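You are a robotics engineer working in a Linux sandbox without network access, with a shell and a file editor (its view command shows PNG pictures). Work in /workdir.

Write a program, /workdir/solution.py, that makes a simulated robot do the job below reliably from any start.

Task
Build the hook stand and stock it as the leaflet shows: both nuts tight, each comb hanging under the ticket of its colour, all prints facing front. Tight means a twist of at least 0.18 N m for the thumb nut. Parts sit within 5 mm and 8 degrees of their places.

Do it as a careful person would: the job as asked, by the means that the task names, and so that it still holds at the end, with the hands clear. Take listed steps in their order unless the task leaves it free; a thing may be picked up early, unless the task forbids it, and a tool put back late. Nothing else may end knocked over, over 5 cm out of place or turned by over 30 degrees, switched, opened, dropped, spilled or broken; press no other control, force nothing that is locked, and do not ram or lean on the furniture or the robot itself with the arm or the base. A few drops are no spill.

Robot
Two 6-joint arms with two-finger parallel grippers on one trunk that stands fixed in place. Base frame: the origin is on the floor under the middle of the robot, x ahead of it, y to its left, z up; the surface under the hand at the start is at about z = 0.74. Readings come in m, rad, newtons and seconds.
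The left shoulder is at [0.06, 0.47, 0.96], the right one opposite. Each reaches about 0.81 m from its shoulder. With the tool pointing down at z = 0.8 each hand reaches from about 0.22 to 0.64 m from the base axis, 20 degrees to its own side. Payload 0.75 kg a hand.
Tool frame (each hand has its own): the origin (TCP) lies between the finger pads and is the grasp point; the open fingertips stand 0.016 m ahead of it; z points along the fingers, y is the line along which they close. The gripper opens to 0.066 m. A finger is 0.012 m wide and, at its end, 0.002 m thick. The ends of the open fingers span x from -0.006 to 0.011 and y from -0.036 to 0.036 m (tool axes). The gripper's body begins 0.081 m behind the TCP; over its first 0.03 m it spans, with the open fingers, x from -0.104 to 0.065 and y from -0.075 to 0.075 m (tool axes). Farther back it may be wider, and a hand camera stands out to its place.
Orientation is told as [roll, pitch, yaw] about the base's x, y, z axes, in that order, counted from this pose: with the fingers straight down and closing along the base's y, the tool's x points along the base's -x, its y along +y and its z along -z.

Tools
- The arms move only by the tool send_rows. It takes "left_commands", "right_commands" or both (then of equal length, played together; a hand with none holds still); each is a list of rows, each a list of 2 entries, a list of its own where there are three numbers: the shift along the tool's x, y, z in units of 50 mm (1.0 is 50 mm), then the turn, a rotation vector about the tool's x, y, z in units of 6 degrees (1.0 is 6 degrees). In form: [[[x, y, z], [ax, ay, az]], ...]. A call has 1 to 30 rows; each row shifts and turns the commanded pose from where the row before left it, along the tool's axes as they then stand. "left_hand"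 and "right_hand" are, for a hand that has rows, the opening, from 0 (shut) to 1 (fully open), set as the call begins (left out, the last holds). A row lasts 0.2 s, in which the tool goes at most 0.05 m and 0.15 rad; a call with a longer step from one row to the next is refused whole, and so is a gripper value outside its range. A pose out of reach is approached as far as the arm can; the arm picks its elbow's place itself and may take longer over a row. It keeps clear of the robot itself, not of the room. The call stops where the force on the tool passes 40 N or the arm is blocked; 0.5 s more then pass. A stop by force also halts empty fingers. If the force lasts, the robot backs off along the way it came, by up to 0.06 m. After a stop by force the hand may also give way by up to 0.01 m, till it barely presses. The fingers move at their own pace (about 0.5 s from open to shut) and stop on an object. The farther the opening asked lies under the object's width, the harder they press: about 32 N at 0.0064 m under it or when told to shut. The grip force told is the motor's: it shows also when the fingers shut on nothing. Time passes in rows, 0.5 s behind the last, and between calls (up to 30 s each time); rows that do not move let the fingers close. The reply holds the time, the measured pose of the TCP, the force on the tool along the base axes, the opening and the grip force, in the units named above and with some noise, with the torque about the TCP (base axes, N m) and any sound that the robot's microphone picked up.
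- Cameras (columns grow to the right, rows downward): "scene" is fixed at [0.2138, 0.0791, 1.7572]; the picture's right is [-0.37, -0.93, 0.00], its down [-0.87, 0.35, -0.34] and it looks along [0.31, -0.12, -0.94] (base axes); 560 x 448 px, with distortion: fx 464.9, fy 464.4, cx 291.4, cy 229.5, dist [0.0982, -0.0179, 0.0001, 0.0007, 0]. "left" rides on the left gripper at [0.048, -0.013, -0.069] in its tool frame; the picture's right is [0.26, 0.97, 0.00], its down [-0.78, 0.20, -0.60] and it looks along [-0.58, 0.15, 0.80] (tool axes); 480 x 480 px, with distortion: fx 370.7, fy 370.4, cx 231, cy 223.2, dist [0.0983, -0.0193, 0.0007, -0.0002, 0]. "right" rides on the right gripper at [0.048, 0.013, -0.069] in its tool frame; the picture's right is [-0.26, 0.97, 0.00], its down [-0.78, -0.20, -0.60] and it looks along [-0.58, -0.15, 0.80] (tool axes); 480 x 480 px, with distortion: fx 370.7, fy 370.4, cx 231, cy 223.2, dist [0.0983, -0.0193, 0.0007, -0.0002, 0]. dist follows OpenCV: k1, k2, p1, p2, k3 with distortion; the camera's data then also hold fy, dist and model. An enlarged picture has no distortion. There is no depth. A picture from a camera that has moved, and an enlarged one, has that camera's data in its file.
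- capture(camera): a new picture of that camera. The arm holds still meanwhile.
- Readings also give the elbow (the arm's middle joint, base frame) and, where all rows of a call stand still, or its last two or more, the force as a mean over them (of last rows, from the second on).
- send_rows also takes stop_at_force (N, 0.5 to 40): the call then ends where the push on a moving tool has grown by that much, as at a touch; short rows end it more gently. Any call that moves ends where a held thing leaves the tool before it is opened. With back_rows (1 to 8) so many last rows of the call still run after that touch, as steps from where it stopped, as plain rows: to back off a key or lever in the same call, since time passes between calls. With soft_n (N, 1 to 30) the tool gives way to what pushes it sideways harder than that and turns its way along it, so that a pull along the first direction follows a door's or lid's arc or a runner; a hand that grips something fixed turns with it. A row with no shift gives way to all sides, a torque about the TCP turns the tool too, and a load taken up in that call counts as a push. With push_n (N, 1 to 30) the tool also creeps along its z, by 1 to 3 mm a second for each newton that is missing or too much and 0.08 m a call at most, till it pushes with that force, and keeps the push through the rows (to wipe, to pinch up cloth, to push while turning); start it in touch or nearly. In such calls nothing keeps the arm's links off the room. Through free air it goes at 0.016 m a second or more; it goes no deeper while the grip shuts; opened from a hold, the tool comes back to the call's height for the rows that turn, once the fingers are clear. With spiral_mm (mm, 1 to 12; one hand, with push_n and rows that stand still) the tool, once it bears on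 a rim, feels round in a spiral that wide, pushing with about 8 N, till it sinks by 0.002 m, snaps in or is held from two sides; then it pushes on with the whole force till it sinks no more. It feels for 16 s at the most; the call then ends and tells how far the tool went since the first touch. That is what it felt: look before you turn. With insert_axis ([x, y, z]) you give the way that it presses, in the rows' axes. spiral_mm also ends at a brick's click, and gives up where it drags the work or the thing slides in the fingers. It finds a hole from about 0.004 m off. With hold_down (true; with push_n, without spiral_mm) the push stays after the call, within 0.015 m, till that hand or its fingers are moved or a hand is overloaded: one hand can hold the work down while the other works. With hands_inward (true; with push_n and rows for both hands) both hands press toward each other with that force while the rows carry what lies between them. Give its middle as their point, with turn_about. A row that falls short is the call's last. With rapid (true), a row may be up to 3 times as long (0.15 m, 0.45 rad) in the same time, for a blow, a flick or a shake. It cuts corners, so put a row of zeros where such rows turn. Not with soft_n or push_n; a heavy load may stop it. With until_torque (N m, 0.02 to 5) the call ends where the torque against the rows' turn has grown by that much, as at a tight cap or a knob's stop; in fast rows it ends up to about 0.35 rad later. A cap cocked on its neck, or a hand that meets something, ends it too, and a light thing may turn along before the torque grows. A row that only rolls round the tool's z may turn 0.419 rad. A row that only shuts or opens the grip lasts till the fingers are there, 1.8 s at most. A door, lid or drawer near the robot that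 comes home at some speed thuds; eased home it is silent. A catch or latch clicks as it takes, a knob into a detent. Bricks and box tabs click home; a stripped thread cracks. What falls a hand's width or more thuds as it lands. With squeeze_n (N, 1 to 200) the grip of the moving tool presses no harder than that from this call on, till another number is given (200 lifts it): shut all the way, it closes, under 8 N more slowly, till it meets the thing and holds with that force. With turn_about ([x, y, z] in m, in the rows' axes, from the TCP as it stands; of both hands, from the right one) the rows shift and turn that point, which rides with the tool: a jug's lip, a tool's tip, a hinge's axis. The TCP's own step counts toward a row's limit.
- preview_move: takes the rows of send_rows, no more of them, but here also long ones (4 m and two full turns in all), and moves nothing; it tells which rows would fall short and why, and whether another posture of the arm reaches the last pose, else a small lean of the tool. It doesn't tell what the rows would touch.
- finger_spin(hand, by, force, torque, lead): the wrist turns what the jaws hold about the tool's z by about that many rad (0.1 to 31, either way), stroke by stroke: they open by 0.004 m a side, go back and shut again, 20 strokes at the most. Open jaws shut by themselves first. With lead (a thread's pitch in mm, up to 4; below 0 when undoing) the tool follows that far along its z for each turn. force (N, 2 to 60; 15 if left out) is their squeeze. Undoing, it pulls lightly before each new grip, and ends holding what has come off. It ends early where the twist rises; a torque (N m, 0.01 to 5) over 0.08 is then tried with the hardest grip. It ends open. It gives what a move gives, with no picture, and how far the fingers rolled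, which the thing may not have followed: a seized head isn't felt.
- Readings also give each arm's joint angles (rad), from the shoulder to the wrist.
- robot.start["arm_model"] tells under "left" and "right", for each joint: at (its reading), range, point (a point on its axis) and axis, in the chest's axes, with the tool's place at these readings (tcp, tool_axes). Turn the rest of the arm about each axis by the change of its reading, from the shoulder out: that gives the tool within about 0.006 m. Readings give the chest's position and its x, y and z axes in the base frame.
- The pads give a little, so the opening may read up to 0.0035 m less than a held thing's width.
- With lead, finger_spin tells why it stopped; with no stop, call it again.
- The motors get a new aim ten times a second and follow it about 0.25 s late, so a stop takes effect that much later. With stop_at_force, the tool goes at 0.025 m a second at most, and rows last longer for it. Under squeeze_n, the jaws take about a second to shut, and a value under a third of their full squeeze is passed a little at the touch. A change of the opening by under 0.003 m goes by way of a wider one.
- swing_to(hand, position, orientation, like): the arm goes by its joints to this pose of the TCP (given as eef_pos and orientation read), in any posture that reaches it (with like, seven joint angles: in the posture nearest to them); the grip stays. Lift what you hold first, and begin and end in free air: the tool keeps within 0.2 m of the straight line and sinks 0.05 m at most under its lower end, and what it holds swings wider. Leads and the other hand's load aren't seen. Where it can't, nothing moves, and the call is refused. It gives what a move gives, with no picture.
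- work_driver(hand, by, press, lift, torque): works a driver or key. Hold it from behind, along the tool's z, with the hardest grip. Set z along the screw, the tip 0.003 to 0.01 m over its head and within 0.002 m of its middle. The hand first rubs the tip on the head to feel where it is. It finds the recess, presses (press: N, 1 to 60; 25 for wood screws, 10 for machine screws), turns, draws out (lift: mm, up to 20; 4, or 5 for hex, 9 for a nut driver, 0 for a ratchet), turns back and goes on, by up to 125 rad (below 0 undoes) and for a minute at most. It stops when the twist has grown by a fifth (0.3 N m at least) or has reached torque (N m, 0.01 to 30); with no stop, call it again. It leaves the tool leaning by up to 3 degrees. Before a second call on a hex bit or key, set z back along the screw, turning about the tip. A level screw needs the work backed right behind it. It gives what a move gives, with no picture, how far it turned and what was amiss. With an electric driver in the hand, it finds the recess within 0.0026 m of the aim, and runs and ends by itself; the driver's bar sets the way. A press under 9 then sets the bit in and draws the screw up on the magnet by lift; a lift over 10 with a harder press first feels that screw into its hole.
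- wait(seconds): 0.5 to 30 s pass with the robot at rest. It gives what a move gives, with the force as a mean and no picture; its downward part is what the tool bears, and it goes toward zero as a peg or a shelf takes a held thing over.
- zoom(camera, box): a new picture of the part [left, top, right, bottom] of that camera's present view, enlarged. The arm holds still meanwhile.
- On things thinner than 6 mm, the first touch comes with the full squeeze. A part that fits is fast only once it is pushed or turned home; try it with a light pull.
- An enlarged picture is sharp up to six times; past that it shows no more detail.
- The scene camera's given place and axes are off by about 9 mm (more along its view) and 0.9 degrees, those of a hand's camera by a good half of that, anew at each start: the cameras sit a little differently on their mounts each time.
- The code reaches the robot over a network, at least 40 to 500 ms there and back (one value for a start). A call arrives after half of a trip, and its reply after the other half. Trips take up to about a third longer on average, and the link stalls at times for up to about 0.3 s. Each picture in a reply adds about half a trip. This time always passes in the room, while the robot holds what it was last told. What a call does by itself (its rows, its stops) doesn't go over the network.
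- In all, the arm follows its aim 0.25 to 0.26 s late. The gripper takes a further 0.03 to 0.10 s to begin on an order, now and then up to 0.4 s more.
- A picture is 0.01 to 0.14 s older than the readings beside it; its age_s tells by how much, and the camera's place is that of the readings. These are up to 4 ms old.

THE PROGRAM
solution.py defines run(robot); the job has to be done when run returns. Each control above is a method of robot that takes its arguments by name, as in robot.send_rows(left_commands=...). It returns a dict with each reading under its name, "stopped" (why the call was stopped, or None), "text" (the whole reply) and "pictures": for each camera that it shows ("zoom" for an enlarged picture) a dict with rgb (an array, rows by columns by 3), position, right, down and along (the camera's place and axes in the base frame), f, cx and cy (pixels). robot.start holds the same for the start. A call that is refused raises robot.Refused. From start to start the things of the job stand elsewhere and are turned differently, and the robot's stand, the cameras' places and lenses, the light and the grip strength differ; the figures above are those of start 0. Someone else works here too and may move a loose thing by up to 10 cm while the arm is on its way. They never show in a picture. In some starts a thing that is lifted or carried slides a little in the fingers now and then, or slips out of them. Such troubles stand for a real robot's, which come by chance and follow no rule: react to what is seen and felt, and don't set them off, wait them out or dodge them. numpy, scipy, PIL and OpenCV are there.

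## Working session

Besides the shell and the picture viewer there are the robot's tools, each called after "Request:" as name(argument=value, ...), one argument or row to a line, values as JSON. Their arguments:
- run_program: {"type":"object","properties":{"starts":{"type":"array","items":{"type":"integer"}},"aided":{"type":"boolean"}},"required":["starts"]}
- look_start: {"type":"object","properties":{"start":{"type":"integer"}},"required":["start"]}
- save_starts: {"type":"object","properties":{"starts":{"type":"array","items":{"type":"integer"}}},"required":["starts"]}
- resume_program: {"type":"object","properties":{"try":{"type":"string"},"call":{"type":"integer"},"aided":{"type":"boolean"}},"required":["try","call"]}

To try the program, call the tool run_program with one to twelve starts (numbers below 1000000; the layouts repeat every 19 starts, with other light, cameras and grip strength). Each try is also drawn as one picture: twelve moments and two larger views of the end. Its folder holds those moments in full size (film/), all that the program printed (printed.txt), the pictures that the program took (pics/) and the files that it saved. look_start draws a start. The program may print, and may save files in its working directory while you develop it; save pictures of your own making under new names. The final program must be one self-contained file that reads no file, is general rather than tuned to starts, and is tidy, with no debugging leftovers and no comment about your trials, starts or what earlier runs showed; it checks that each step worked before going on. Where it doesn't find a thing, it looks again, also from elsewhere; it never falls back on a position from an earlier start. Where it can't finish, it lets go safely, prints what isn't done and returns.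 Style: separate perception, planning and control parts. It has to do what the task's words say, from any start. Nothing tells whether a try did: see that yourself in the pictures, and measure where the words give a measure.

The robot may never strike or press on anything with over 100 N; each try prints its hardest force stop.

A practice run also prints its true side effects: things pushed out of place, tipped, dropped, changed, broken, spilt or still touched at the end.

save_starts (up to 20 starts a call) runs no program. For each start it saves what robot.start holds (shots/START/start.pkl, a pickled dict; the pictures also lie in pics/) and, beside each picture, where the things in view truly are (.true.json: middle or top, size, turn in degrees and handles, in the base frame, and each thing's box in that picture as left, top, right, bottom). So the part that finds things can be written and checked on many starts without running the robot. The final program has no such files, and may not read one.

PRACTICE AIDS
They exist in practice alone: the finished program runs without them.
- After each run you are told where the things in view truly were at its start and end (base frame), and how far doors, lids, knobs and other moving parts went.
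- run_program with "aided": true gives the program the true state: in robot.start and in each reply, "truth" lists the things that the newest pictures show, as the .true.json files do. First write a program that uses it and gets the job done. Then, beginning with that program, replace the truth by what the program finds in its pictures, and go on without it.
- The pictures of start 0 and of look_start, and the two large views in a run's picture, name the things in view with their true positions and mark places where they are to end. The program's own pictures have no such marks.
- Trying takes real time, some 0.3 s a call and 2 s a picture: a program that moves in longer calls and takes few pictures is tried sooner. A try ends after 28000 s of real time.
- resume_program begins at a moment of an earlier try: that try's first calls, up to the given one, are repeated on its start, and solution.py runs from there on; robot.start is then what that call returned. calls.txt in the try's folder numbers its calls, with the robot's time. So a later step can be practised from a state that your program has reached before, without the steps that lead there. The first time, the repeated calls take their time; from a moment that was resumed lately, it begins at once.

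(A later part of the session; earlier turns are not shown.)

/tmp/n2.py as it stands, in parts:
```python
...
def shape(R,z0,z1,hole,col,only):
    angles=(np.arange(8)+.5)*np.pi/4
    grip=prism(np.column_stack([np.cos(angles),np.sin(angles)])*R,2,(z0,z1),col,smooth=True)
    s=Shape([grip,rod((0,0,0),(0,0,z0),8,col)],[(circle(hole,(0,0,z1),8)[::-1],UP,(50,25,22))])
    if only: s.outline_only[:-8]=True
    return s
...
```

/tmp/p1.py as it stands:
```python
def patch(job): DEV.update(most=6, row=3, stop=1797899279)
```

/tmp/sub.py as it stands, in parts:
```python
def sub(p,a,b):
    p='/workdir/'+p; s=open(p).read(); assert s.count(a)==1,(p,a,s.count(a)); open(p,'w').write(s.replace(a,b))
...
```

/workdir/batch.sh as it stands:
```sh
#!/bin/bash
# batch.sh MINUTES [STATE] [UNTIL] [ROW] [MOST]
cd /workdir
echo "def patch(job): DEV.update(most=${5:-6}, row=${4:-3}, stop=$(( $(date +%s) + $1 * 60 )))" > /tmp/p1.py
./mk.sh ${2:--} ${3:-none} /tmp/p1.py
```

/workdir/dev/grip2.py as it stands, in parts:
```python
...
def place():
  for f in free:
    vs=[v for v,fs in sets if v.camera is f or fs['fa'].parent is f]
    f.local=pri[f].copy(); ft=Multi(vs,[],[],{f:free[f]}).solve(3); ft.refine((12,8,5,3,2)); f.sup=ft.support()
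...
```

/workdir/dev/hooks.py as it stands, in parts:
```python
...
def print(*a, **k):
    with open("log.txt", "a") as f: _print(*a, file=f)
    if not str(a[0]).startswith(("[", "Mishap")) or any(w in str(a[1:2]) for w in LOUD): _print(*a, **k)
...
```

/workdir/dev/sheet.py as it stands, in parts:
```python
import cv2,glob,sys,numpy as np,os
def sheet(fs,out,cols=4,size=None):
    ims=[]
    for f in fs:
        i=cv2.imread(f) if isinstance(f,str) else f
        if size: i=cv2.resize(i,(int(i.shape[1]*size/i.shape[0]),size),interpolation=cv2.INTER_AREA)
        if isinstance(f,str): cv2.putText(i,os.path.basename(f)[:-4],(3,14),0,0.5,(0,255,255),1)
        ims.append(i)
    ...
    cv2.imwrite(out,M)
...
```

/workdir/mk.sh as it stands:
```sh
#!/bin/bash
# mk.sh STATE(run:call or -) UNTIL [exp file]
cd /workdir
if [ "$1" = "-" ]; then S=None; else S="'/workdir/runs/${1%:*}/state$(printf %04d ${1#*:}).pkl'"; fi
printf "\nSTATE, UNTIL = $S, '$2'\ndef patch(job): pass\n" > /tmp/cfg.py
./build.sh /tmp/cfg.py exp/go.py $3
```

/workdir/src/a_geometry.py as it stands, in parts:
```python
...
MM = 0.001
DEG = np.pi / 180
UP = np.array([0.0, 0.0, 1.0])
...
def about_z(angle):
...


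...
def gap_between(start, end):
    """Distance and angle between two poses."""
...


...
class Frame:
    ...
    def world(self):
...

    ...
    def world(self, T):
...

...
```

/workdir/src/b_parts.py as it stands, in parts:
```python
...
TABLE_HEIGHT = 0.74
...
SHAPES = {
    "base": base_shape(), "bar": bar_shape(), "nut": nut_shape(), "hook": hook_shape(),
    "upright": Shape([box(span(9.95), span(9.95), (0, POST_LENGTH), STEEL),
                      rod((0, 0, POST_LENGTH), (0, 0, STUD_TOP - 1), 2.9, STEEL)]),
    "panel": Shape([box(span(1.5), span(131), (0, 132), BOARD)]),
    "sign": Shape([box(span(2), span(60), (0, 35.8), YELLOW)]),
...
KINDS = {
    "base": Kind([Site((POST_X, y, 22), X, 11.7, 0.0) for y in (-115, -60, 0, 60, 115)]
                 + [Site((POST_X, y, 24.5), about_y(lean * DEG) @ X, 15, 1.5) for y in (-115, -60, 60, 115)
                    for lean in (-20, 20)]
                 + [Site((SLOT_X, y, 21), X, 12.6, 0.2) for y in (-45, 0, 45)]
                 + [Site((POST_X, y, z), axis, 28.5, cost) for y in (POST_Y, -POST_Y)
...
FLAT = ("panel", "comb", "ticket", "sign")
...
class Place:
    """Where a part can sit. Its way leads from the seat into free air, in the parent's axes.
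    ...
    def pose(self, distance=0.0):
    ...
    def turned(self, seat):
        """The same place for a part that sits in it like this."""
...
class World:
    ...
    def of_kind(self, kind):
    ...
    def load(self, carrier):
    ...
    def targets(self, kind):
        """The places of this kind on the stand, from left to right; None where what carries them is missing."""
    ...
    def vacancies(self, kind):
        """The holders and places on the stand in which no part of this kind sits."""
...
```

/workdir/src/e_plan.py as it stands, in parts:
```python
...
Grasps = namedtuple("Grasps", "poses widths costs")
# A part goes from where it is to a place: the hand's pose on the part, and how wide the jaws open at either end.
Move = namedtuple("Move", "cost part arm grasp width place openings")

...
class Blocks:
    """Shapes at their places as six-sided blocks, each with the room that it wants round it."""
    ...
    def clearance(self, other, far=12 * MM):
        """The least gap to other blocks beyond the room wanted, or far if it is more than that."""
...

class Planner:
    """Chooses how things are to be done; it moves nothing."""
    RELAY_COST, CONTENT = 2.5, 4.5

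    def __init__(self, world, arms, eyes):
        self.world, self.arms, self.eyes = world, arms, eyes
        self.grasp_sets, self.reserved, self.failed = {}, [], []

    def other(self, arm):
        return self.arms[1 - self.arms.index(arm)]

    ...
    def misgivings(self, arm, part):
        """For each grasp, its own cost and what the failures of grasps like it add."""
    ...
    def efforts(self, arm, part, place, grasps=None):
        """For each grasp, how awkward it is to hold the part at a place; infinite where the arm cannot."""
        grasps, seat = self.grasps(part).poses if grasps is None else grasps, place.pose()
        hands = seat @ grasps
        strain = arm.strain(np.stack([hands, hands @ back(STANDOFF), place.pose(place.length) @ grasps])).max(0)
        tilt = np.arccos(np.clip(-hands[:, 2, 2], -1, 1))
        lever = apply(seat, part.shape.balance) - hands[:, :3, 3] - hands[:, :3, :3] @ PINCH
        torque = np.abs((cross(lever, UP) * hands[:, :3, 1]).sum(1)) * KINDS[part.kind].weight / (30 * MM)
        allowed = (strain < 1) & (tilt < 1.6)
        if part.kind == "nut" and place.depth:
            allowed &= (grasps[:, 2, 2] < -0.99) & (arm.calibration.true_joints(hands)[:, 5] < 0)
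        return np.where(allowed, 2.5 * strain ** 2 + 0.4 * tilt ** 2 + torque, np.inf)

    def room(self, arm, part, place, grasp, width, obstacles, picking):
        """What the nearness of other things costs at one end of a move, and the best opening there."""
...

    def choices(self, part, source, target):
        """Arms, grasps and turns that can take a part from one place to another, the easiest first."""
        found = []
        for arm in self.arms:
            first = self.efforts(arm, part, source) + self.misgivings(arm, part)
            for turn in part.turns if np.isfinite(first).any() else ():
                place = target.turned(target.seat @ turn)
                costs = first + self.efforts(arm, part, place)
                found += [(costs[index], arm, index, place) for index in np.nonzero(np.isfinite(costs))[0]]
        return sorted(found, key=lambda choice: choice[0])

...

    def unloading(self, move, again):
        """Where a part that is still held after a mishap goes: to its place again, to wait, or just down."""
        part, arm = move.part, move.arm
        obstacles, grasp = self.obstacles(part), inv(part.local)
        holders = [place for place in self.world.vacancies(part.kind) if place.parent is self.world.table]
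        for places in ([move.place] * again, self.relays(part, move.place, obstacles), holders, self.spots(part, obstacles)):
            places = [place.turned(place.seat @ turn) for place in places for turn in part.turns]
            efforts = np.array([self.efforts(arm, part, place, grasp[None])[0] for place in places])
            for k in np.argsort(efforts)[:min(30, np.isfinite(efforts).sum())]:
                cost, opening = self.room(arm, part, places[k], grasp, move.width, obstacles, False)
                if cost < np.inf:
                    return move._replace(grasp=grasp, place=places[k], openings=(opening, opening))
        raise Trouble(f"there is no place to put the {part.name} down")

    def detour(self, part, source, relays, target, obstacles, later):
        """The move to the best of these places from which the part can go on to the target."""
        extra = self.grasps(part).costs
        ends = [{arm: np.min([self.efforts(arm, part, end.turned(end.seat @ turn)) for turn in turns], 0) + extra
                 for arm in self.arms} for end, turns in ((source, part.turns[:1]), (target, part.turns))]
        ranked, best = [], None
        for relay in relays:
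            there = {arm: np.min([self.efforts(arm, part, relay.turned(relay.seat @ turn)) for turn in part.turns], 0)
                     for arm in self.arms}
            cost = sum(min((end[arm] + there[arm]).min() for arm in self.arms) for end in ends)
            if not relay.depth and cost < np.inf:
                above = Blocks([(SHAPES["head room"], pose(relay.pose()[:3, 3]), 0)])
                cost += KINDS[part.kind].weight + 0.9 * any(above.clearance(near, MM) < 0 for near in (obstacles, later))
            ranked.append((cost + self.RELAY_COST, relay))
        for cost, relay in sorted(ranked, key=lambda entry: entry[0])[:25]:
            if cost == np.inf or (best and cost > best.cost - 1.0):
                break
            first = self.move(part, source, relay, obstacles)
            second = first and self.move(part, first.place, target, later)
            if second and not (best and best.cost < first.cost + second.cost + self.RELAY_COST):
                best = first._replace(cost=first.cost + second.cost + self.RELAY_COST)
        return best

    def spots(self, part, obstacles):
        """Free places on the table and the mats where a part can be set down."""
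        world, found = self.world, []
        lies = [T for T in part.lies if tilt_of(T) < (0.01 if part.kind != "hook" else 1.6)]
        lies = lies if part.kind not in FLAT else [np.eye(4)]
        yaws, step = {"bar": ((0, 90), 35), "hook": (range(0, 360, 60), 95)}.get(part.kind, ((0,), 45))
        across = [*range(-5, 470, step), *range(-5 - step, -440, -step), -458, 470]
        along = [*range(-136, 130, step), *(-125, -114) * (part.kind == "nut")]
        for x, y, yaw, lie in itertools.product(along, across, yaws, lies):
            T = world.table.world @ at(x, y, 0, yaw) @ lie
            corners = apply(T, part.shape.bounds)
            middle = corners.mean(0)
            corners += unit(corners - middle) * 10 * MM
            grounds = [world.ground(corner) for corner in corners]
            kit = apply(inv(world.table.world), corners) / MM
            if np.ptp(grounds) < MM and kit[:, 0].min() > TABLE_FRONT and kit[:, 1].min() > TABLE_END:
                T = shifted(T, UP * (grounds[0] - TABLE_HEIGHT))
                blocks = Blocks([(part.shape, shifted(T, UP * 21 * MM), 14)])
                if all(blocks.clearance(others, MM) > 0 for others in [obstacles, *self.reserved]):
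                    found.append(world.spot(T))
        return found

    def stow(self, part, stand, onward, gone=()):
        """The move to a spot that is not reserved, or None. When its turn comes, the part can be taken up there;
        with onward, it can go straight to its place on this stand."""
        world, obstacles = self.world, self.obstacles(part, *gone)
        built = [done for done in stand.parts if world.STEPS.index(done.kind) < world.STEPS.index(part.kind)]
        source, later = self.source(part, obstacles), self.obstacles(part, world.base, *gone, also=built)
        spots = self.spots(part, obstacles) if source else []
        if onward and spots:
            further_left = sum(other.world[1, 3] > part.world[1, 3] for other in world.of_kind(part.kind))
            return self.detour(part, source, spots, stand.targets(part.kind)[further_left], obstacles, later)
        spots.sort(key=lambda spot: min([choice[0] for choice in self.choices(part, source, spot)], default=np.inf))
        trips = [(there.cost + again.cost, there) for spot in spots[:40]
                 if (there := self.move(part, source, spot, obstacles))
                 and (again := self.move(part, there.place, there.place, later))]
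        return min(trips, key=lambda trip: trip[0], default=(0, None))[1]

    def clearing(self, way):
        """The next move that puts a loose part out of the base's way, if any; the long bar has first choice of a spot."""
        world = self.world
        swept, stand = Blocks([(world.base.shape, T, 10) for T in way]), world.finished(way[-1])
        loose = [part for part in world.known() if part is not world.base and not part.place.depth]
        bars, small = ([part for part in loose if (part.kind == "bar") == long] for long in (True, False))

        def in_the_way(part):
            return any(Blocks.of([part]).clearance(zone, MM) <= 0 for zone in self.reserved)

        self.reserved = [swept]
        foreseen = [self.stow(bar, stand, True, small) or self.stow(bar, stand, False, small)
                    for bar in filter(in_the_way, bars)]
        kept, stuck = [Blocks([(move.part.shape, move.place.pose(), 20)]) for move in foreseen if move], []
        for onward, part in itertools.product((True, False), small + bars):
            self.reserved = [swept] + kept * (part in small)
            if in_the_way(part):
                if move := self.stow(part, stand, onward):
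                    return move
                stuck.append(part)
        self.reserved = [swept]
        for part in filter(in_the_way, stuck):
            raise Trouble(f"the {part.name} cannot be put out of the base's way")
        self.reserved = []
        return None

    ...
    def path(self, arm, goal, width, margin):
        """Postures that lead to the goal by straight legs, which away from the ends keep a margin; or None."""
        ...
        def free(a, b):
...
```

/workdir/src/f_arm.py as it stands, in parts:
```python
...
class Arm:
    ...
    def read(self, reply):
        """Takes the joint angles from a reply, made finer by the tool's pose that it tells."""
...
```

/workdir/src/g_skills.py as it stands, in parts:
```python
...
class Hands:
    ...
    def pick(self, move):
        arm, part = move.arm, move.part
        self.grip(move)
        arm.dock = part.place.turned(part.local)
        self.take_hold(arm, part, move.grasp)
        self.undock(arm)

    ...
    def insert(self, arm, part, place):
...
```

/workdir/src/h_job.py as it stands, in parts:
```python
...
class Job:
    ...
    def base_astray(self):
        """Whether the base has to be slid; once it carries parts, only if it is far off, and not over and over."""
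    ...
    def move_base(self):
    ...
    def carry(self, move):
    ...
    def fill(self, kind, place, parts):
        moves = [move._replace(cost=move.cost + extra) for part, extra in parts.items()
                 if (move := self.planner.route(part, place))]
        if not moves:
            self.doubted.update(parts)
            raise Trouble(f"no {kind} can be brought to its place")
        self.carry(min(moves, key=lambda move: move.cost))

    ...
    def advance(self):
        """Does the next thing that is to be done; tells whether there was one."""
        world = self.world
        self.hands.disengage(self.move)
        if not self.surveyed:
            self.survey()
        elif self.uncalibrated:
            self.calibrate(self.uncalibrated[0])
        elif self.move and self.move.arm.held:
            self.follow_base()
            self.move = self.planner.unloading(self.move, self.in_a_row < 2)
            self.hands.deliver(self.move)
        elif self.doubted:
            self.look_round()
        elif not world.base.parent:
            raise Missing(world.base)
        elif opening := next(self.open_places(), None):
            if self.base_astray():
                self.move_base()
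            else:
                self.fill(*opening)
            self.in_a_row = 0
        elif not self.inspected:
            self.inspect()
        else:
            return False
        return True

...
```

```bash
cd /workdir; cp -r src /tmp/src_fixed; ls shots/16 shots/16/pics; ls runs | grep -E "start(3|15|16)$"; ls runs/029_start16/pics | head -30; python3 - <<'E'
import json
for s in (3,15,16):
    for f in ('scene','right'):
        t=json.load(open(f'/workdir/shots/{s}/pics/000_{f}.true.json'))
        t=t['things'] if isinstance(t,dict) else t
        for x in t:
            if 'hook' in x['name'] and 'stand' not in x['name']: print(s,f,x)
E
```

```text
shots/16:
pics
start.pkl

shots/16/pics:
000_left.json
000_left.png
000_left.true.json
000_right.json
000_right.png
000_right.true.json
000_scene.json
000_scene.png
000_scene.true.json
011_start15
011_start16
011_start3
029_start15
029_start16
029_start3
032_start16
000_left.json
000_left.png
000_right.json
000_right.png
000_scene.json
000_scene.png
004_scene.json
004_scene.png
005_zoom.json
005_zoom.png
006_zoom.json
006_zoom.png
007_zoom.json
007_zoom.png
010_left.json
010_left.png
012_left.json
012_left.png
016_left.json
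016_left.png
019_left.json
019_left.png
023_right.json
023_right.png
026_right.json
026_right.png
029_right.json
029_right.png
031_right.json
031_right.png
3 scene {'name': 'hook bar', 'centre': [0.454, -0.099, 0.751], 'size': [0.328, 0.02, 0.023], 'yaw': -92.0, 'tilt': 0, 'foot_top_z': [0.74, 0.763], 'box': [224, 243, 355, 296]}
3 scene {'name': 'display hook', 'centre': [0.43, -0.287, 0.751], 'size': [0.028, 0.099, 0.04], 'yaw': 112.0, 'tilt': 104, 'foot_top_z': [0.722, 0.78], 'box': [356, 229, 375, 273]}
3 scene {'name': 'display hook', 'centre': [0.434, -0.385, 0.779], 'size': [0.028, 0.099, 0.04], 'yaw': -90.0, 'tilt': 0, 'foot_top_z': [0.759, 0.799], 'box': [392, 213, 418, 252]}
3 scene {'name': 'display hook', 'centre': [0.434, -0.437, 0.779], 'size': [0.028, 0.099, 0.04], 'yaw': -90.0, 'tilt': 0, 'foot_top_z': [0.759, 0.799], 'box': [416, 200, 440, 244]}
3 scene {'name': 'display hook', 'centre': [0.434, -0.489, 0.779], 'size': [0.028, 0.099, 0.04], 'yaw': -90.0, 'tilt': 0, 'foot_top_z': [0.759, 0.799]}
3 right {'name': 'hook bar', 'centre': [0.454, -0.099, 0.751], 'size': [0.328, 0.02, 0.023], 'yaw': -92.0, 'tilt': 0, 'foot_top_z': [0.74, 0.763], 'box': [284, 23, 493, 114]}
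3 right {'name': 'display hook', 'centre': [0.43, -0.287, 0.751], 'size': [0.028, 0.099, 0.04], 'yaw': 112.0, 'tilt': 104, 'foot_top_z': [0.722, 0.78], 'box': [239, 44, 283, 145]}
3 right {'name': 'display hook', 'centre': [0.434, -0.385, 0.779], 'size': [0.028, 0.099, 0.04], 'yaw': -90.0, 'tilt': 0, 'foot_top_z': [0.759, 0.799], 'box': [156, 88, 205, 184]}
3 right {'name': 'display hook', 'centre': [0.434, -0.437, 0.779], 'size': [0.028, 0.099, 0.04], 'yaw': -90.0, 'tilt': 0, 'foot_top_z': [0.759, 0.799], 'box': [107, 105, 162, 198]}
3 right {'name': 'display hook', 'centre': [0.434, -0.489, 0.779], 'size': [0.028, 0.099, 0.04], 'yaw': -90.0, 'tilt': 0, 'foot_top_z': [0.759, 0.799], 'box': [62, 121, 120, 205]}
15 scene {'name': 'hook bar', 'centre': [0.458, -0.063, 0.751], 'size': [0.328, 0.02, 0.023], 'yaw': -91.0, 'tilt': 0, 'foot_top_z': [0.74, 0.763], 'box': [217, 221, 308, 256]}
15 scene {'name': 'display hook', 'centre': [0.434, -0.283, 0.779], 'size': [0.028, 0.099, 0.04], 'yaw': -90.0, 'tilt': 0, 'foot_top_z': [0.759, 0.799], 'box': [369, 250, 381, 256]}
15 scene {'name': 'display hook', 'centre': [0.434, -0.335, 0.779], 'size': [0.028, 0.099, 0.04], 'yaw': -90.0, 'tilt': 0, 'foot_top_z': [0.759, 0.799], 'box': [387, 256, 404, 299]}
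15 scene {'name': 'display hook', 'centre': [0.434, -0.387, 0.779], 'size': [0.028, 0.099, 0.04], 'yaw': -90.0, 'tilt': 0, 'foot_top_z': [0.759, 0.799], 'box': [410, 261, 426, 305]}
15 scene {'name': 'display hook', 'centre': [0.421, -0.518, 0.754], 'size': [0.028, 0.099, 0.04], 'yaw': 75.0, 'tilt': 90, 'foot_top_z': [0.74, 0.768], 'box': [450, 284, 481, 324]}
15 right {'name': 'hook bar', 'centre': [0.458, -0.063, 0.751], 'size': [0.328, 0.02, 0.023], 'yaw': -91.0, 'tilt': 0, 'foot_top_z': [0.74, 0.763], 'box': [249, 9, 494, 107]}
15 right {'name': 'display hook', 'centre': [0.434, -0.283, 0.779], 'size': [0.028, 0.099, 0.04], 'yaw': -90.0, 'tilt': 0, 'foot_top_z': [0.759, 0.799], 'box': [168, 43, 219, 152]}
15 right {'name': 'display hook', 'centre': [0.434, -0.335, 0.779], 'size': [0.028, 0.099, 0.04], 'yaw': -90.0, 'tilt': 0, 'foot_top_z': [0.759, 0.799], 'box': [116, 59, 173, 164]}
15 right {'name': 'display hook', 'centre': [0.434, -0.387, 0.779], 'size': [0.028, 0.099, 0.04], 'yaw': -90.0, 'tilt': 0, 'foot_top_z': [0.759, 0.799], 'box': [66, 74, 129, 173]}
15 right {'name': 'display hook', 'centre': [0.421, -0.518, 0.754], 'size': [0.028, 0.099, 0.04], 'yaw': 75.0, 'tilt': 90, 'foot_top_z': [0.74, 0.768], 'box': [-28, 115, 41, 167]}
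16 scene {'name': 'hook bar', 'centre': [0.425, -0.1, 0.751], 'size': [0.328, 0.02, 0.023], 'yaw': -92.0, 'tilt': 0, 'foot_top_z': [0.74, 0.763], 'box': [243, 182, 297, 280]}
16 scene {'name': 'display hook', 'centre': [0.384, -0.333, 0.779], 'size': [0.028, 0.099, 0.04], 'yaw': -90.0, 'tilt': 0, 'foot_top_z': [0.759, 0.799], 'box': [265, 276, 316, 303]}
16 scene {'name': 'display hook', 'centre': [0.384, -0.385, 0.779], 'size': [0.028, 0.099, 0.04], 'yaw': -90.0, 'tilt': 0, 'foot_top_z': [0.759, 0.799], 'box': [273, 294, 326, 324]}
16 scene {'name': 'display hook', 'centre': [0.405, -0.442, 0.774], 'size': [0.028, 0.099, 0.04], 'yaw': 77.0, 'tilt': 25, 'foot_top_z': [0.735, 0.813], 'box': [293, 326, 349, 353]}
16 scene {'name': 'display hook', 'centre': [0.384, -0.489, 0.779], 'size': [0.028, 0.099, 0.04], 'yaw': -90.0, 'tilt': 0, 'foot_top_z': [0.759, 0.799], 'box': [295, 335, 352, 368]}
16 right {'name': 'hook bar', 'centre': [0.425, -0.1, 0.751], 'size': [0.328, 0.02, 0.023], 'yaw': -92.0, 'tilt': 0, 'foot_top_z': [0.74, 0.763], 'box': [300, 20, 493, 100]}
16 right {'name': 'display hook', 'centre': [0.384, -0.333, 0.779], 'size': [0.028, 0.099, 0.04], 'yaw': -90.0, 'tilt': 0, 'foot_top_z': [0.759, 0.799], 'box': [207, 16, 254, 137]}
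16 right {'name': 'display hook', 'centre': [0.384, -0.385, 0.779], 'size': [0.028, 0.099, 0.04], 'yaw': -90.0, 'tilt': 0, 'foot_top_z': [0.759, 0.799], 'box': [149, 34, 202, 151]}
16 right {'name': 'display hook', 'centre': [0.405, -0.442, 0.774], 'size': [0.028, 0.099, 0.04], 'yaw': 77.0, 'tilt': 25, 'foot_top_z': [0.735, 0.813], 'box': [95, 72, 140, 179]}
16 right {'name': 'display hook', 'centre': [0.384, -0.489, 0.779], 'size': [0.028, 0.099, 0.04], 'yaw': -90.0, 'tilt': 0, 'foot_top_z': [0.759, 0.799], 'box': [37, 68, 105, 177]}
```

```bash
cd /workdir; ls runs/032_start16/pics | tr '\n' ' '; ls exp; cat exp/fr2.py | head -40; rm -f pics/a.png; python3 dev/sheet.py 3 480 $(ls runs/032_start16/pics/*zoom.png | tail -6)
```

```text
000_left.json 000_left.png 000_right.json 000_right.png 000_scene.json 000_scene.png e1.py
e10.py
e11.py
e2.py
e3.py
e4.py
e5.py
e6.py
e7.py
e8.py
e9.py
fr1.py
fr2.py
go.py
nut1.py
nut2.py


def run(robot):
    import pickle, time
    arms = [Arm(robot, s) for s in ("left", "right")]
    log = []
    def note(tag, r):
        for a in arms: a.read(r)
        log.append((tag, r["time_s"], [a.command.copy() for a in arms], [a.joints.copy() for a in arms], [r[a.side + "_ft_force"] + r[a.side + "_wrist_torque"] for a in arms], [r[a.side + "_joint angles"] for a in arms]))
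    def go(tag, aims, pace=0.5, still=0):
        rows = [a.rows_to(j, pace) for a, j in zip(arms, aims)]
        n = max(map(len, rows)) + still
        rows = [r + [Arm.STILL] * (n - len(r)) for r in rows]
        for k in range(0, n, 30):
            r = robot.send_rows(left_commands=rows[0][k:k + 30], right_commands=rows[1][k:k + 30])
        note(tag, r)
    for r, z, pitch in ((0.36, 1.0, 0), (0.45, 0.96, 0), (0.53, 0.96, 0), (0.58, 1.02, 40), (0.48, 0.96, 40), (0.38, 0.98, 40), (0.52, 1.0, 80), (0.62, 1.0, 70), (0.30, 0.96, -25), (0.42, 0.96, -25), (0.25, 0.96, 0)):
        Ts = [pose(a.links.shoulder * [1, 1, 0] + about_z(-a.sign * 0.55) @ [r, 0, 0] + UP * z, about_z(-a.sign * 0.55) @ about_y(np.pi - pitch * DEG)) for a in arms]
        go("go", [a.links.joints_for(T) for a, T in zip(arms, Ts)], 1.0, 1)
        for sign, sizes in ((1, (30, 15, 10)), (-1, (50, 10, 10, 6)), (1, (50, 10, 10, 6)), (-1, (50, 10, 10))):
            for size in sizes:
                go("ramp", [a.command + sign * size * 1e-3 * np.array([0.4, 1, -0.7, 0.5, 0.6, 0.5]) for a in arms])
    pickle.dump(log, open("fr.pkl", "wb"))ls: cannot access 'runs/032_start16/pics/*zoom.png': No such file or directory
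Traceback (most recent call last):
  File "/workdir/dev/sheet.py", line 15, in <module>
    sheet(sys.argv[3:],'/workdir/pics/a.png',int(sys.argv[1]),int(sys.argv[2]))
    ~~~~~^^^^^^^^^^^^^^^^^^^^^^^^^^^^^^^^^^^^^^^^^^^^^^^^^^^^^^^^^^^^^^^^^^^^^^
  File "/workdir/dev/sheet.py", line 9, in sheet
    H=max(i.shape[0] for i in ims); W=max(i.shape[1] for i in ims)
ValueError: max() iterable argument is empty
```

View /workdir/pics/a.png

```text
The path /workdir/pics/a.png does not exist. Please provide a valid path.
```

```bash
cd /workdir; rm -f pics/a.png; python3 dev/sheet.py 3 480 runs/029_start16/pics/007_zoom.png runs/029_start16/pics/006_zoom.png runs/029_start16/pics/02[369]_right.png runs/029_start16/pics/031_right.png
```

```text
(no output)
```

View /workdir/pics/a.png

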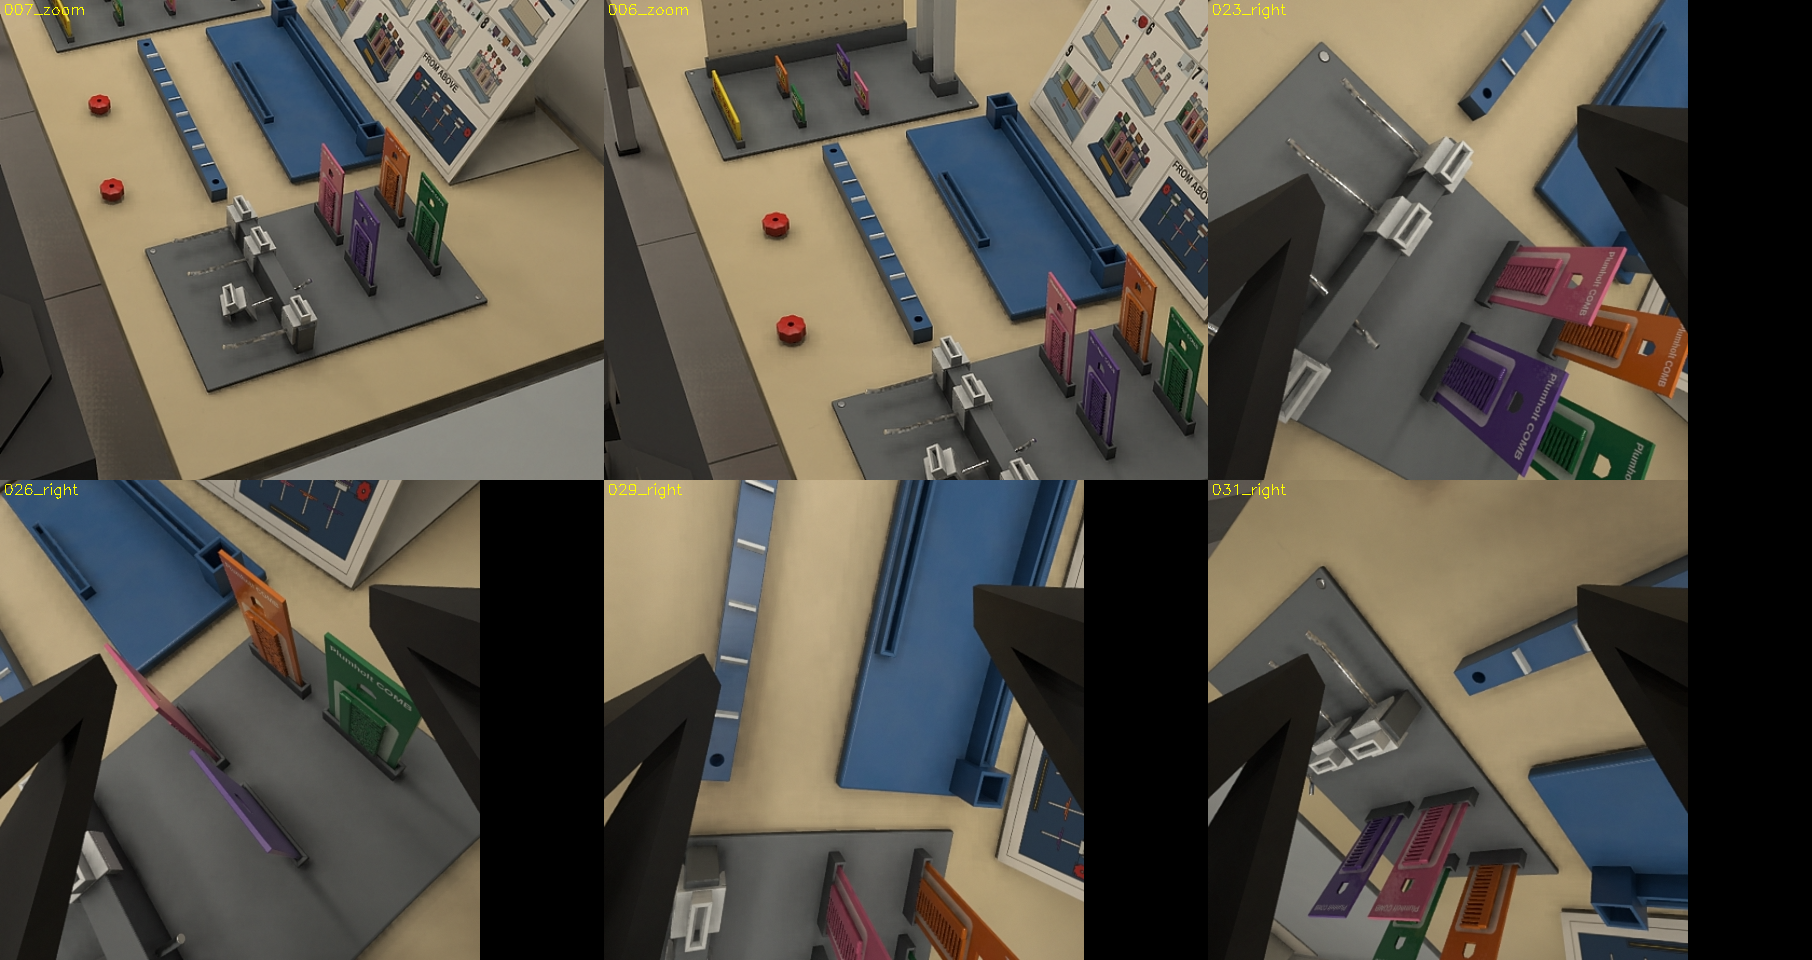

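```bash
cd /workdir; cat dev/sub.py; cat > /tmp/ed1.py <<'E'
import sys; sys.path.insert(0,'/workdir/dev')
from sub import *
p='/workdir/src/e_plan.py'
sub(p,'''# A part goes from where it is to a place: the hand's pose on the part, and how wide the jaws open at either end.
Move = namedtuple("Move", "cost part arm grasp width place openings")''','''# A part goes from a source to a place: the hand's pose on the part, and how wide the jaws open at either end.
Move = namedtuple("Move", "cost part arm grasp width place openings source", defaults=[None])''')
sub(p,"RELAY_COST, CONTENT = 2.5, 4.5","RELAY_COST, CONTENT, MOST_CHECKS = 2.5, 4.5, 1200")
sub(p,'''        allowed = (strain < 1) & (tilt < 1.6)
''','''        lowest = (hands[:, 2, :3] @ arm.hand.shape.hulls.reshape(-1, 3).T).min(1) + hands[:, 2, 3]
        allowed = (strain < 1) & (tilt < 1.6) & (lowest > TABLE_HEIGHT + 6 * MM)
''')
s=open(p).read()
a=s.index("    def choices(self"); b=s.index("    def unloading(self")
s=s[:a]+'''    def toll(self, part, relay, *surroundings):
        """What it costs to let a part wait in a place; a loose spot costs more, above all a cramped one."""
        if relay.depth:
            return self.RELAY_COST
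        above = Blocks([(SHAPES["head room"], pose(relay.pose()[:3, 3]), 0)])
        return self.RELAY_COST + KINDS[part.kind].weight + 0.9 * any(above.clearance(near, MM) < 0 for near in surroundings)

    def journey(self, part, source, relays, goals, obstacles, later=None):
        """The first move on a part's easiest way to a goal, by up to two relays; or None.

        With later obstacles, the part is to wait at its first relay and to go on among those.
        The room for the hand is guessed at first, and is worked out only along the way that seems best.
        """
        grasps, waits, later = self.grasps(part), later is not None, later or obstacles
        places = [source] + [place.turned(place.seat @ turn) for place in relays + goals for turn in part.turns]
        ends = np.arange(len(places)) > len(relays) * len(part.turns)
        tolls = np.repeat([self.toll(part, relay, obstacles, later) for relay in relays], len(part.turns))
        tolls = np.concatenate([[np.inf], tolls, np.zeros(ends.sum())])
        holds = list(itertools.product(self.arms, range(len(grasps.poses))))
        own = np.concatenate([self.misgivings(arm, part) for arm in self.arms])
        efforts = np.array([np.concatenate([self.efforts(arm, part, place) for arm in self.arms]) for place in places])
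        rooms, openings = np.full((2, *efforts.shape), np.nan), {}
        for check in range(self.MOST_CHECKS):
            placing, picking = efforts + np.where(np.isnan(rooms), 0.15 + 0.002 * check, rooms)
            cost, legs = cheapest_way(picking + own, placing, tolls, ends, waits)
            if cost == np.inf:
                return None
            leg = next((leg for leg in [legs[0], legs[-1], *legs] if leg not in openings), None)
            if leg is None:
                arm, k = holds[legs[0][2]]
                return Move(cost, part, arm, grasps.poses[k], grasps.widths[k], places[legs[1][1]],
                            (openings[legs[0]], openings[legs[1]]), source)
            picks, stop, (arm, k) = *leg[:2], holds[leg[2]]
            near = later if stop and (picks or ends[stop]) else obstacles
            rooms[leg], openings[leg] = self.room(arm, part, places[stop], grasps.poses[k], grasps.widths[k], near, picks)
            tolls[stop] += 0.05 * (rooms[leg] == np.inf and not ends[stop])
        return None

    def source(self, part, obstacles):
        """The place that a part must be taken from, or None if it carries something or cannot be got free.

        A loose part that lies under something is drawn out sideways first.
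        """
        def gaps(place):
            return np.array([Blocks([(part.shape, place.pose(s), 0)]).clearance(obstacles, MM)
                             for s in np.arange(place.length, place.depth + 5 * MM, -6 * MM)])

        source = part.place.turned(part.local)
        if self.world.load(part):
            return None
        if gaps(source).min() > -MM:
            return source
        for length in (25, 45, 70, 95) * (not source.depth):
            shifts = [about_z(bearing * DEG) @ [length, 0, 2] for bearing in range(0, 360, 30)]
            ways = [Place(source.parent, source.seat, 0, [shift, shift + 20 * UP]) for shift in shifts]
            best = max(ways, key=lambda way: gaps(way).sum())
            if gaps(best)[:5].min() > 0 and np.all(np.diff(np.minimum(gaps(best), 0)) < MM):
                return best
        return None

    def route(self, part, targets):
        """The first move on the best way of a part to one of these places, by way of others if need be; or None."""
        obstacles = self.obstacles(part)
        source = self.source(part, obstacles)
        move = source and self.journey(part, source, [], targets, obstacles)
        if source and not (move and move.cost < self.CONTENT):
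            move = self.journey(part, source, self.relays(part, targets, obstacles), targets, obstacles) or move
        return move

    def relays(self, part, targets, obstacles):
        """The places, other than these targets, in which a part can wait."""
        places = [place for place in self.world.vacancies(part.kind) if part.kind != "nut"
                  and all(gap_between(place.pose(), target.pose())[0] > 0.01 for target in targets)
                  and (place.parent is not self.world.table or part.kind == "hook")]
        return places + (self.spots(part, obstacles) if part.kind not in FLAT else [])

    def tidying(self):
        """The next move that takes a hook that lies about back to its rail, if there is one."""
        rail = [place for place in self.world.vacancies("hook") if place.parent is self.world.table]
        moves = (self.route(hook, rail) for hook in self.world.of_kind("hook") if hook.parent and not hook.place.depth)
        return next(filter(None, moves), None)

'''+s[b:]
a=s.index("    def detour(self"); b=s.index("    def spots(self")
s=s[:a]+s[b:]
a=s.index("        spots = self.spots(part, obstacles) if source else []"); b=s.index("    def clearing(self")
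s=s[:a]+'''        spots = self.spots(part, obstacles) if source else []
        further_left = sum(other.world[1, 3] > part.world[1, 3] for other in world.of_kind(part.kind))
        goals = [stand.targets(part.kind)[further_left]] if onward else spots
        return self.journey(part, source, spots, goals, obstacles, later) if spots else None

'''+s[b:]
s=s.replace('''class Planner:
''','''def cheapest_way(picking, placing, tolls, ends, waits):
    """The cost and the legs (picks, place, hold) of the cheapest way from the first place to an end.

    The costs of picking and placing are given for each place and hold. With waits, the first move leads to no end.
    """
    left = np.where(ends, 0, np.inf)
    for _ in range(2 - waits):
        left = np.where(ends, 0, tolls + (picking + (placing + left[:, None]).min(0)).min(1))
    onward, stop, legs = placing + left[:, None], 0, []
    ahead = np.where((ends & waits)[:, None], np.inf, onward)
    cost = (picking[0] + ahead.min(0)).min()
    while cost < np.inf and not ends[stop]:
        hold = (picking[stop] + ahead.min(0)).argmin()
        legs.append((1, stop, hold))
        stop, ahead = ahead[:, hold].argmin(), onward
        legs.append((0, stop, hold))
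    return cost, legs


class Planner:
''')
s=s.replace("self.relays(part, move.place, obstacles)","self.relays(part, [move.place], obstacles)")
s=s.replace('"hook": (range(0, 360, 60), 95)','"hook": (range(0, 360, 45), 60)')
open(p,'w').write(s)
sub('/workdir/src/g_skills.py',"arm.dock = part.place.turned(part.local)","arm.dock = move.source.turned(part.local)")
p='/workdir/src/h_job.py'
sub(p,"self.planner.route(part, place))]","self.planner.route(part, [place]))]")
sub(p,'''            if self.base_astray():
                self.move_base()''','''            if not world.load(world.base) and (move := self.planner.tidying()):
                self.carry(move)
            elif self.base_astray():
                self.move_base()''')
E
python3 /tmp/ed1.py; cat dev/base0.py; ./batch.sh 58; cd dev; for k in 3 15; do (timeout 500 python3 dry.py /tmp/dry/f$k@0.pkl 2>&1 | tail -5) & done; wait
```

```text
def sub(p,a,b):
    p='/workdir/'+p; s=open(p).read(); assert s.count(a)==1,(p,a,s.count(a)); open(p,'w').write(s.replace(a,b))
def between(p,a,b,new):
    p='/workdir/'+p; s=open(p).read(); assert s.count(a)==1,(p,a,s.count(a)); i=s.index(a); j=s.index(b,i) if b else len(s); open(p,'w').write(s[:i]+new+s[j:])
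import sys,glob; sys.path.insert(0,'/workdir/dev')
from common import *
from sheet import sheet
g=load(*sorted(f[9:] for f in glob.glob('/workdir/src/*.py'))); globals().update({k:v for k,v in g.items() if not k.startswith('__')})
np.set_printoptions(precision=2,suppress=True,linewidth=200)
U=np.array([1e3,1e3,1e3,57.3,57.3,57.3])
OFF=[(0,0),(-.1,-.1),(0,0),(0,-.1),(-.1,.05),(-.05,0),(-.1,0),(-.05,0),(-.05,.1),(-.1,.05),(-.05,.1),(-.05,0),(0,.05),(-.05,.05),(-.05,.1),(0,-.05),(-.05,-.1),(-.05,0),(-.05,.05)]
class Fake:
    Refused=ZeroDivisionError
    def __init__(s,n): s.start=pickle.load(open(f'/workdir/shots/{n}/start.pkl','rb')); s.truth=json.load(open(f'/workdir/shots/{n}/pics/000_scene.true.json'))['things']
    def capture(s,camera): return {'pictures':{camera:s.start['pictures'][camera]}}
    def zoom(s,camera,box):
        p=dict(s.start['pictures'][camera]); v=View(p,None); k=v.size[0]/(box[2]-box[0])
        f=p['f']*k; lo=v.flats(np.array([(box[0]+box[2])/2,(box[1]+box[3])/2])); c=v.size/2-lo*f
        G=np.stack(np.meshgrid(*map(np.arange,v.size)),-1); im=cv2.remap(p['rgb'],np.float32(v.pixels((G-c)/f)),None,cv2.INTER_CUBIC)
        q={k:p[k] for k in('position','right','down','along')}; q.update(rgb=im,f=f,cx=c[0],cy=c[1]); return {'pictures':{'zoom':q}}
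class Replay:
    """pictures of a run, in order"""
    Refused=Exception
    def __init__(s,run):
        s.dir=f'/workdir/runs/{run}'; s.start=pickle.load(open(f'/workdir/shots/{int(run.split("start")[1])%19}/start.pkl','rb')); s.files=[f for f in sorted(glob.glob(s.dir+'/pics/*.png')) if '/000_' not in f]
    def capture(s,**k):
        f=s.files.pop(0); p=json.load(open(f[:-4]+'.json')); p['rgb']=cv2.imread(f)[...,::-1]; return {'pictures':{'x':p},'text':''}
    zoom=capture
def dev():
    exec(compile(open('/workdir/dev/hooks.py').read(),'hooks','exec'),g); globals().update({k:v for k,v in g.items() if not k.startswith('__')}); g['DEV']['save']=False; g['print']=g['_print']; globals()['print']=g['_print']
    np.set_printoptions(precision=2,suppress=True,linewidth=200); return g
def draw(view,edges,scale=1):
    view.rgb=np.uint8(view.image.clip(0,255)); return overlay(g,view,edges,scale)
def readpic(f):
    p=json.load(open(f[:-4]+'.json')); p['rgb']=cv2.imread(f)[...,::-1]; return p
class Hybrid(Fake):
    """the survey pictures of a run; further zooms are cut from the best of them"""
    def __init__(s,run):
        n=int(run.split('start')[1]); Fake.__init__(s,n%19); d=f'/workdir/runs/{run}/pics/'
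        s.start['pictures']['scene']=readpic(d+'000_scene.png')
        s.files=[f for f in sorted(glob.glob(d+'*.png')) if '/000_' not in f][:4]; s.pics=[readpic(f) for f in s.files]; s.k=0
    def capture(s,camera): s.k=1; return {'pictures':{camera:s.pics[0]},'text':''}
    def zoom(s,camera,box):
        if s.k<4: s.k+=1; return {'pictures':{'zoom':s.pics[s.k-1]},'text':''}
        v=View(s.pics[0],None); k=v.size[0]/(box[2]-box[0]); f=s.pics[0]['f']*k; lo=v.flats(np.array([(box[0]+box[2])/2,(box[1]+box[3])/2])); c=v.size/2-lo*f
        p=min(s.pics[1:],key=lambda p:np.abs(View(p,None).pixels(lo)-v.size/2).max()); u=View(p,None)
        G=np.stack(np.meshgrid(*map(np.arange,v.size)),-1); im=cv2.remap(p['rgb'],np.float32(u.pixels((G-c)/f)),None,cv2.INTER_CUBIC)
        q={k:p[k] for k in('position','right','down','along')}; q.update(rgb=im,f=f,cx=c[0],cy=c[1]); return {'pictures':{'zoom':q},'text':''}
Mishap: the hook cannot be put out of the base's way.
Mishap: the hook cannot be put out of the base's way.
f3 steps 9 calls 59 47s nutL9.2 nutR5.4 barR4.1 TROUB TROUB
Mishap: the nut does not get tight.
Mishap: no hook can be brought to its place.
Mishap: no hook can be brought to its place.
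f15 steps 23 calls 532 142s nutR1.1 hooR2.9 barR4.9 SLIDE uprL3.9 uprR2.5 uprL0.5 panL0.8 barR1.1 nutR5.9 nutL0.8 TROUB nutL1.8 nutR1.0 hooR1.3 hooR0.6 hooR0.4 TROUB TROUB
Traceback (most recent call last):
  File "/tmp/ed1.py", line 4, in <module>
    sub(p,'''# A part goes from where it is to a place: the hand's pose on the part, and how wide the jaws open at either end.
    ~~~^^^^^^^^^^^^^^^^^^^^^^^^^^^^^^^^^^^^^^^^^^^^^^^^^^^^^^^^^^^^^^^^^^^^^^^^^^^^^^^^^^^^^^^^^^^^^^^^^^^^^^^^^^^^^^^^^^^^^^^
    Move = namedtuple("Move", "cost part arm grasp width place openings")''','''# A part goes from a source to a place: the hand's pose on the part, and how wide the jaws open at either end.
    ^^^^^^^^^^^^^^^^^^^^^^^^^^^^^^^^^^^^^^^^^^^^^^^^^^^^^^^^^^^^^^^^^^^^^^^^^^^^^^^^^^^^^^^^^^^^^^^^^^^^^^^^^^^^^^^^^^^^^^^^^^^^^^^^^^^^^^^^^^^^^^^^^^^^^^^^^^^^^^^^^^^^^^^^^^^^^^^^^^^^^^^^^^
    Move = namedtuple("Move", "cost part arm grasp width place openings source", defaults=[None])''')
    ^^^^^^^^^^^^^^^^^^^^^^^^^^^^^^^^^^^^^^^^^^^^^^^^^^^^^^^^^^^^^^^^^^^^^^^^^^^^^^^^^^^^^^^^^^^^^^^^^
  File "/workdir/dev/sub.py", line 2, in sub
    p='/workdir/'+p; s=open(p).read(); assert s.count(a)==1,(p,a,s.count(a)); open(p,'w').write(s.replace(a,b))
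                       ~~~~^^^
FileNotFoundError: [Errno 2] No such file or directory: '/workdir//workdir/src/e_plan.py'
```

```bash
cd /workdir; mkdir -p /tmp/dry_old; cp /tmp/dry/*.txt /tmp/dry_old/; sed -i "s#'/workdir/src/#'src/#g" /tmp/ed1.py; python3 /tmp/ed1.py && ./batch.sh 58 && cd dev && for k in 3 15; do (timeout 550 python3 dry.py /tmp/dry/f$k@0.pkl 2>&1 | tail -5) & done; wait
```

```text
Mishap: the nut binds before it is down.
The stand is built and stocked.
f3 steps 36 calls 785 176s hooR5.7 hooR2.3 nutL9.4 nutR5.5 barR5.6 SLIDE SLIDE uprL3.5 uprR2.1 uprL0.7 panL1.7 barR0.6 nutL2.8 nutR1.2 TROUB nutR1.2 hooR0.7 hooR0.4 hooR0.3 hooR0.2 comR1.1 comR0.4 comR2.0 comR0.3 ticL3.1 ticR0.3 ticL2.2 ticL0.8 ticL0.2 sigL2.8
Mishap: the nut binds before it is down.
The stand is built and stocked.
f15 steps 36 calls 805 187s hooR7.5 hooR3.4 nutR4.0 barR6.4 nutR4.7 SLIDE uprL3.9 uprR2.5 uprL0.5 panL0.8 barR1.1 nutR5.6 nutL0.8 TROUB nutL1.8 nutR0.5 hooR1.3 hooR0.6 hooR0.4 hooR0.2 comR2.9 comR0.6 comR2.1 comR0.4 ticL3.2 ticR0.3 ticL0.7 ticL0.4 ticL0.1 sigL2.3
```

```bash
cd /workdir/dev; grep -E "CARRY|route" /tmp/dry/f3_None.txt | head -12 | cut -c1-260; grep -E "CARRY|route" /tmp/dry/f15_None.txt | head -8 | cut -c1-260; (timeout 550 python3 dry.py /tmp/dry/f16@0.pkl 2>&1 | tail -5) & (timeout 550 python3 dry.py 030_start20 2>&1 | tail -5); wait;  grep -E "CARRY|route" /tmp/dry/f16_None.txt | head -8 | cut -c1-260
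```

```text
 route hook 5.74 7.3s
CARRY hook right cost 5.74 width 27 open [44.8 44.8] from [ 465.96 -290.09  756.39  -29.64  103.35] to [ 397.06 -275.09  754.     45.41   90.  ] depth 0 z [ 0.44 -2.64 -9.64] [  0.   0. -10.] xz 0.2 strain 0.00 0.00
 route hook 2.37 0.3s
CARRY hook right cost 2.37 width 27 open [44.8 44.8] from [ 397.06 -275.09  754.     45.41   90.  ] to [ 471.37 -330.57  786.1     0.41    0.  ] depth 27 z [ 6.17 -6.08 -5.  ] [-0.04  5.   -8.66] xz -0.9 strain 0.00 0.00
CARRY nut left cost 9.41 width 28 open [45.5 45.5] from [ 372.94 -102.97  740.      0.      0.  ] to [512.1  167.73 746.    90.41   0.  ] depth 0 z [-0.   -5.   -8.66] [ 5.    0.04 -8.66] xz 0.5 strain 0.80 0.21
CARRY nut right cost 5.51 width 28 open [37.5 45.5] from [ 404.58 -228.59  740.   -159.76    0.  ] to [ 335.65 -328.55  740.   -134.59    0.  ] depth 0 z [ 1.73 -4.69 -8.66] [ 3.56 -3.51 -8.66] xz 0.5 strain 0.00 0.00
CARRY bar right cost 5.66 width 20 open [37.8 37.8] from [454.43 -96.66 740.05  -1.72   0.12] to [ 512.29 -555.28  740.     90.41    0.  ] depth 0 z [ -0.02  -0.   -10.  ] [  0.   0. -10.] xz -0.0 strain 0.27 0.00
 route upright 3.79 2.4s
 route upright 3.51 1.8s
CARRY upright left cost 3.51 width 20 open [38. 38.] from [652.81 208.74 746.     0.41   0.  ] to [426.63  66.42 754.   -89.59   0.  ] depth 30 z [ 6.43  0.05 -7.66] [ 0.05 -6.43 -7.66] xz 0.6 strain 0.02 0.00
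 route upright 4.24 1.6s
 route upright 0.6 0.1s
 route hook 7.52 8.9s
CARRY hook right cost 7.52 width 27 open [36.8 44.8] from [ 455.33 -499.14  754.41   51.39   85.85] to [ 411.06 -123.31  754.     -0.54   90.  ] depth 0 z [-0.84  0.58 -9.95] [ 0.02  1.74 -9.85] xz -0.1 strain 0.00 0.00
 route hook 3.46 0.4s
CARRY hook right cost 3.46 width 27 open [44.8 44.8] from [ 411.06 -123.31  754.     -0.54   90.  ] to [ 476.79 -443.54  786.1    -0.54    0.  ] depth 27 z [ 0.08  8.66 -5.  ] [-0.05 -5.   -8.66] xz -0.9 strain 0.54 0.00
CARRY nut right cost 4.09 width 28 open [45.5 45.5] from [ 344.31 -103.27  740.     -0.54    0.  ] to [ 342.61 -283.26  740.     89.46    0.  ] depth 0 z [  0.  -0. -10.] [  0.  -0. -10.] xz -0.0 strain 0.00 0.09
CARRY bar right cost 6.49 width 20 open [37.8 37.8] from [468.28 -67.88 740.03  -1.33   0.12] to [ 515.44 -512.91  740.     89.46    0.  ] depth 0 z [ 0.02  1.74 -9.85] [-1.74  0.02 -9.85] xz 0.2 strain 0.29 0.00
CARRY nut right cost 4.78 width 28 open [45.5 45.5] from [418.05 -24.4  740.   -60.     0.  ] to [ 341.75 -373.26  740.     89.46    0.  ] depth 0 z [ 1.5   0.87 -9.85] [-1.74  0.02 -9.85] xz 0.2 strain 0.20 0.00
 route upright 4.0 1.9s
Mishap: the nut does not get tight.
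Mishap: the nut does not get tight.
The stand is built and stocked.
f16 steps 37 calls 922 168s hooR4.0 nutL5.3 nutR4.6 barR5.4 SLIDE SLIDE uprL3.1 uprR1.9 uprL0.4 panL1.3 barR0.5 nutL1.5 TROUB nutL3.2 nutR1.0 TROUB nutR1.2 hooR0.6 hooR0.4 hooR0.2 hooR0.2 comR0.7 comR0.4 comR0.5 comR0.3 ticL3.0 ticR0.3 ticL1.3 ticL0.5 ticL0.2 sigL1.5
Mishap: the nut binds before it is down.
The stand is built and stocked.
030_start20 steps 33 calls 723 163s nutL6.0 barR5.7 SLIDE uprL3.2 uprR2.1 uprL0.1 panL1.1 barR0.6 nutL1.7 TROUB nutL3.5 nutR0.5 hooR0.8 hooR0.4 hooR0.3 hooR0.2 comR0.6 comR0.4 comR0.4 comR0.4 ticL3.1 ticR0.4 ticL1.7 ticL0.6 ticL0.3 sigL1.5
 route hook 4.07 1.3s
CARRY hook right cost 4.07 width 28 open [45.6 45.6] from [ 385.52 -412.22  762.79  165.71   25.35] to [ 434.63 -417.14  786.1    -0.67    0.  ] depth 27 z [ 0.9  -0.23 -9.96] [ 3.42 -0.04 -9.4 ] xz -0.1 strain 0.36 0.98
CARRY nut left cost 5.38 width 28 open [45.5 45.5] from [351.58 -23.77 740.    71.67   0.  ] to [305.94 186.4  740.   -90.67   0.  ] depth 0 z [ 3.25 -1.08 -9.4 ] [-3.42  0.04 -9.4 ] xz 0.3 strain 0.29 0.00
CARRY nut right cost 4.65 width 28 open [45.5 45.5] from [ 319.1  -187.82  740.01   76.8     0.  ] to [ 300.19 -308.57  740.     89.33    0.  ] depth 0 z [-1.69  0.4  -9.85] [-1.74  0.02 -9.85] xz 0.2 strain 0.00 0.00
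CARRY bar right cost 5.45 width 20 open [37.8 37.8] from [443.85 -77.55 740.01 177.49   0.  ] to [ 507.52 -538.99  740.    -90.67    0.  ] depth 0 z [  0.   0. -10.] [  0.   0. -10.] xz 0.0 strain 0.05 0.00
 route upright 3.31 1.8s
 route upright 3.15 1.4s
CARRY upright left cost 3.15 width 20 open [38. 38.] from [627.39 222.66 746.    -0.67   0.  ] to [423.78  84.32 754.   -90.67   0.  ] depth 30 z [ 5.   -0.06 -8.66] [-0.06 -5.   -8.66] xz 0.5 strain 0.00 0.00
```

```bash
cd /workdir; grep -c "def journey" src/e_plan.py; ./batch.sh 58; grep -c "def journey" solution.py; cd dev; nohup sh -c 'for r in 23 24 26 27 29 31 37; do timeout 900 nice -n 15 python3 dry.py 030_start$r 2>&1 | tail -1; done' > /tmp/dry_all.txt 2>&1 &
```

```text
1
1
```

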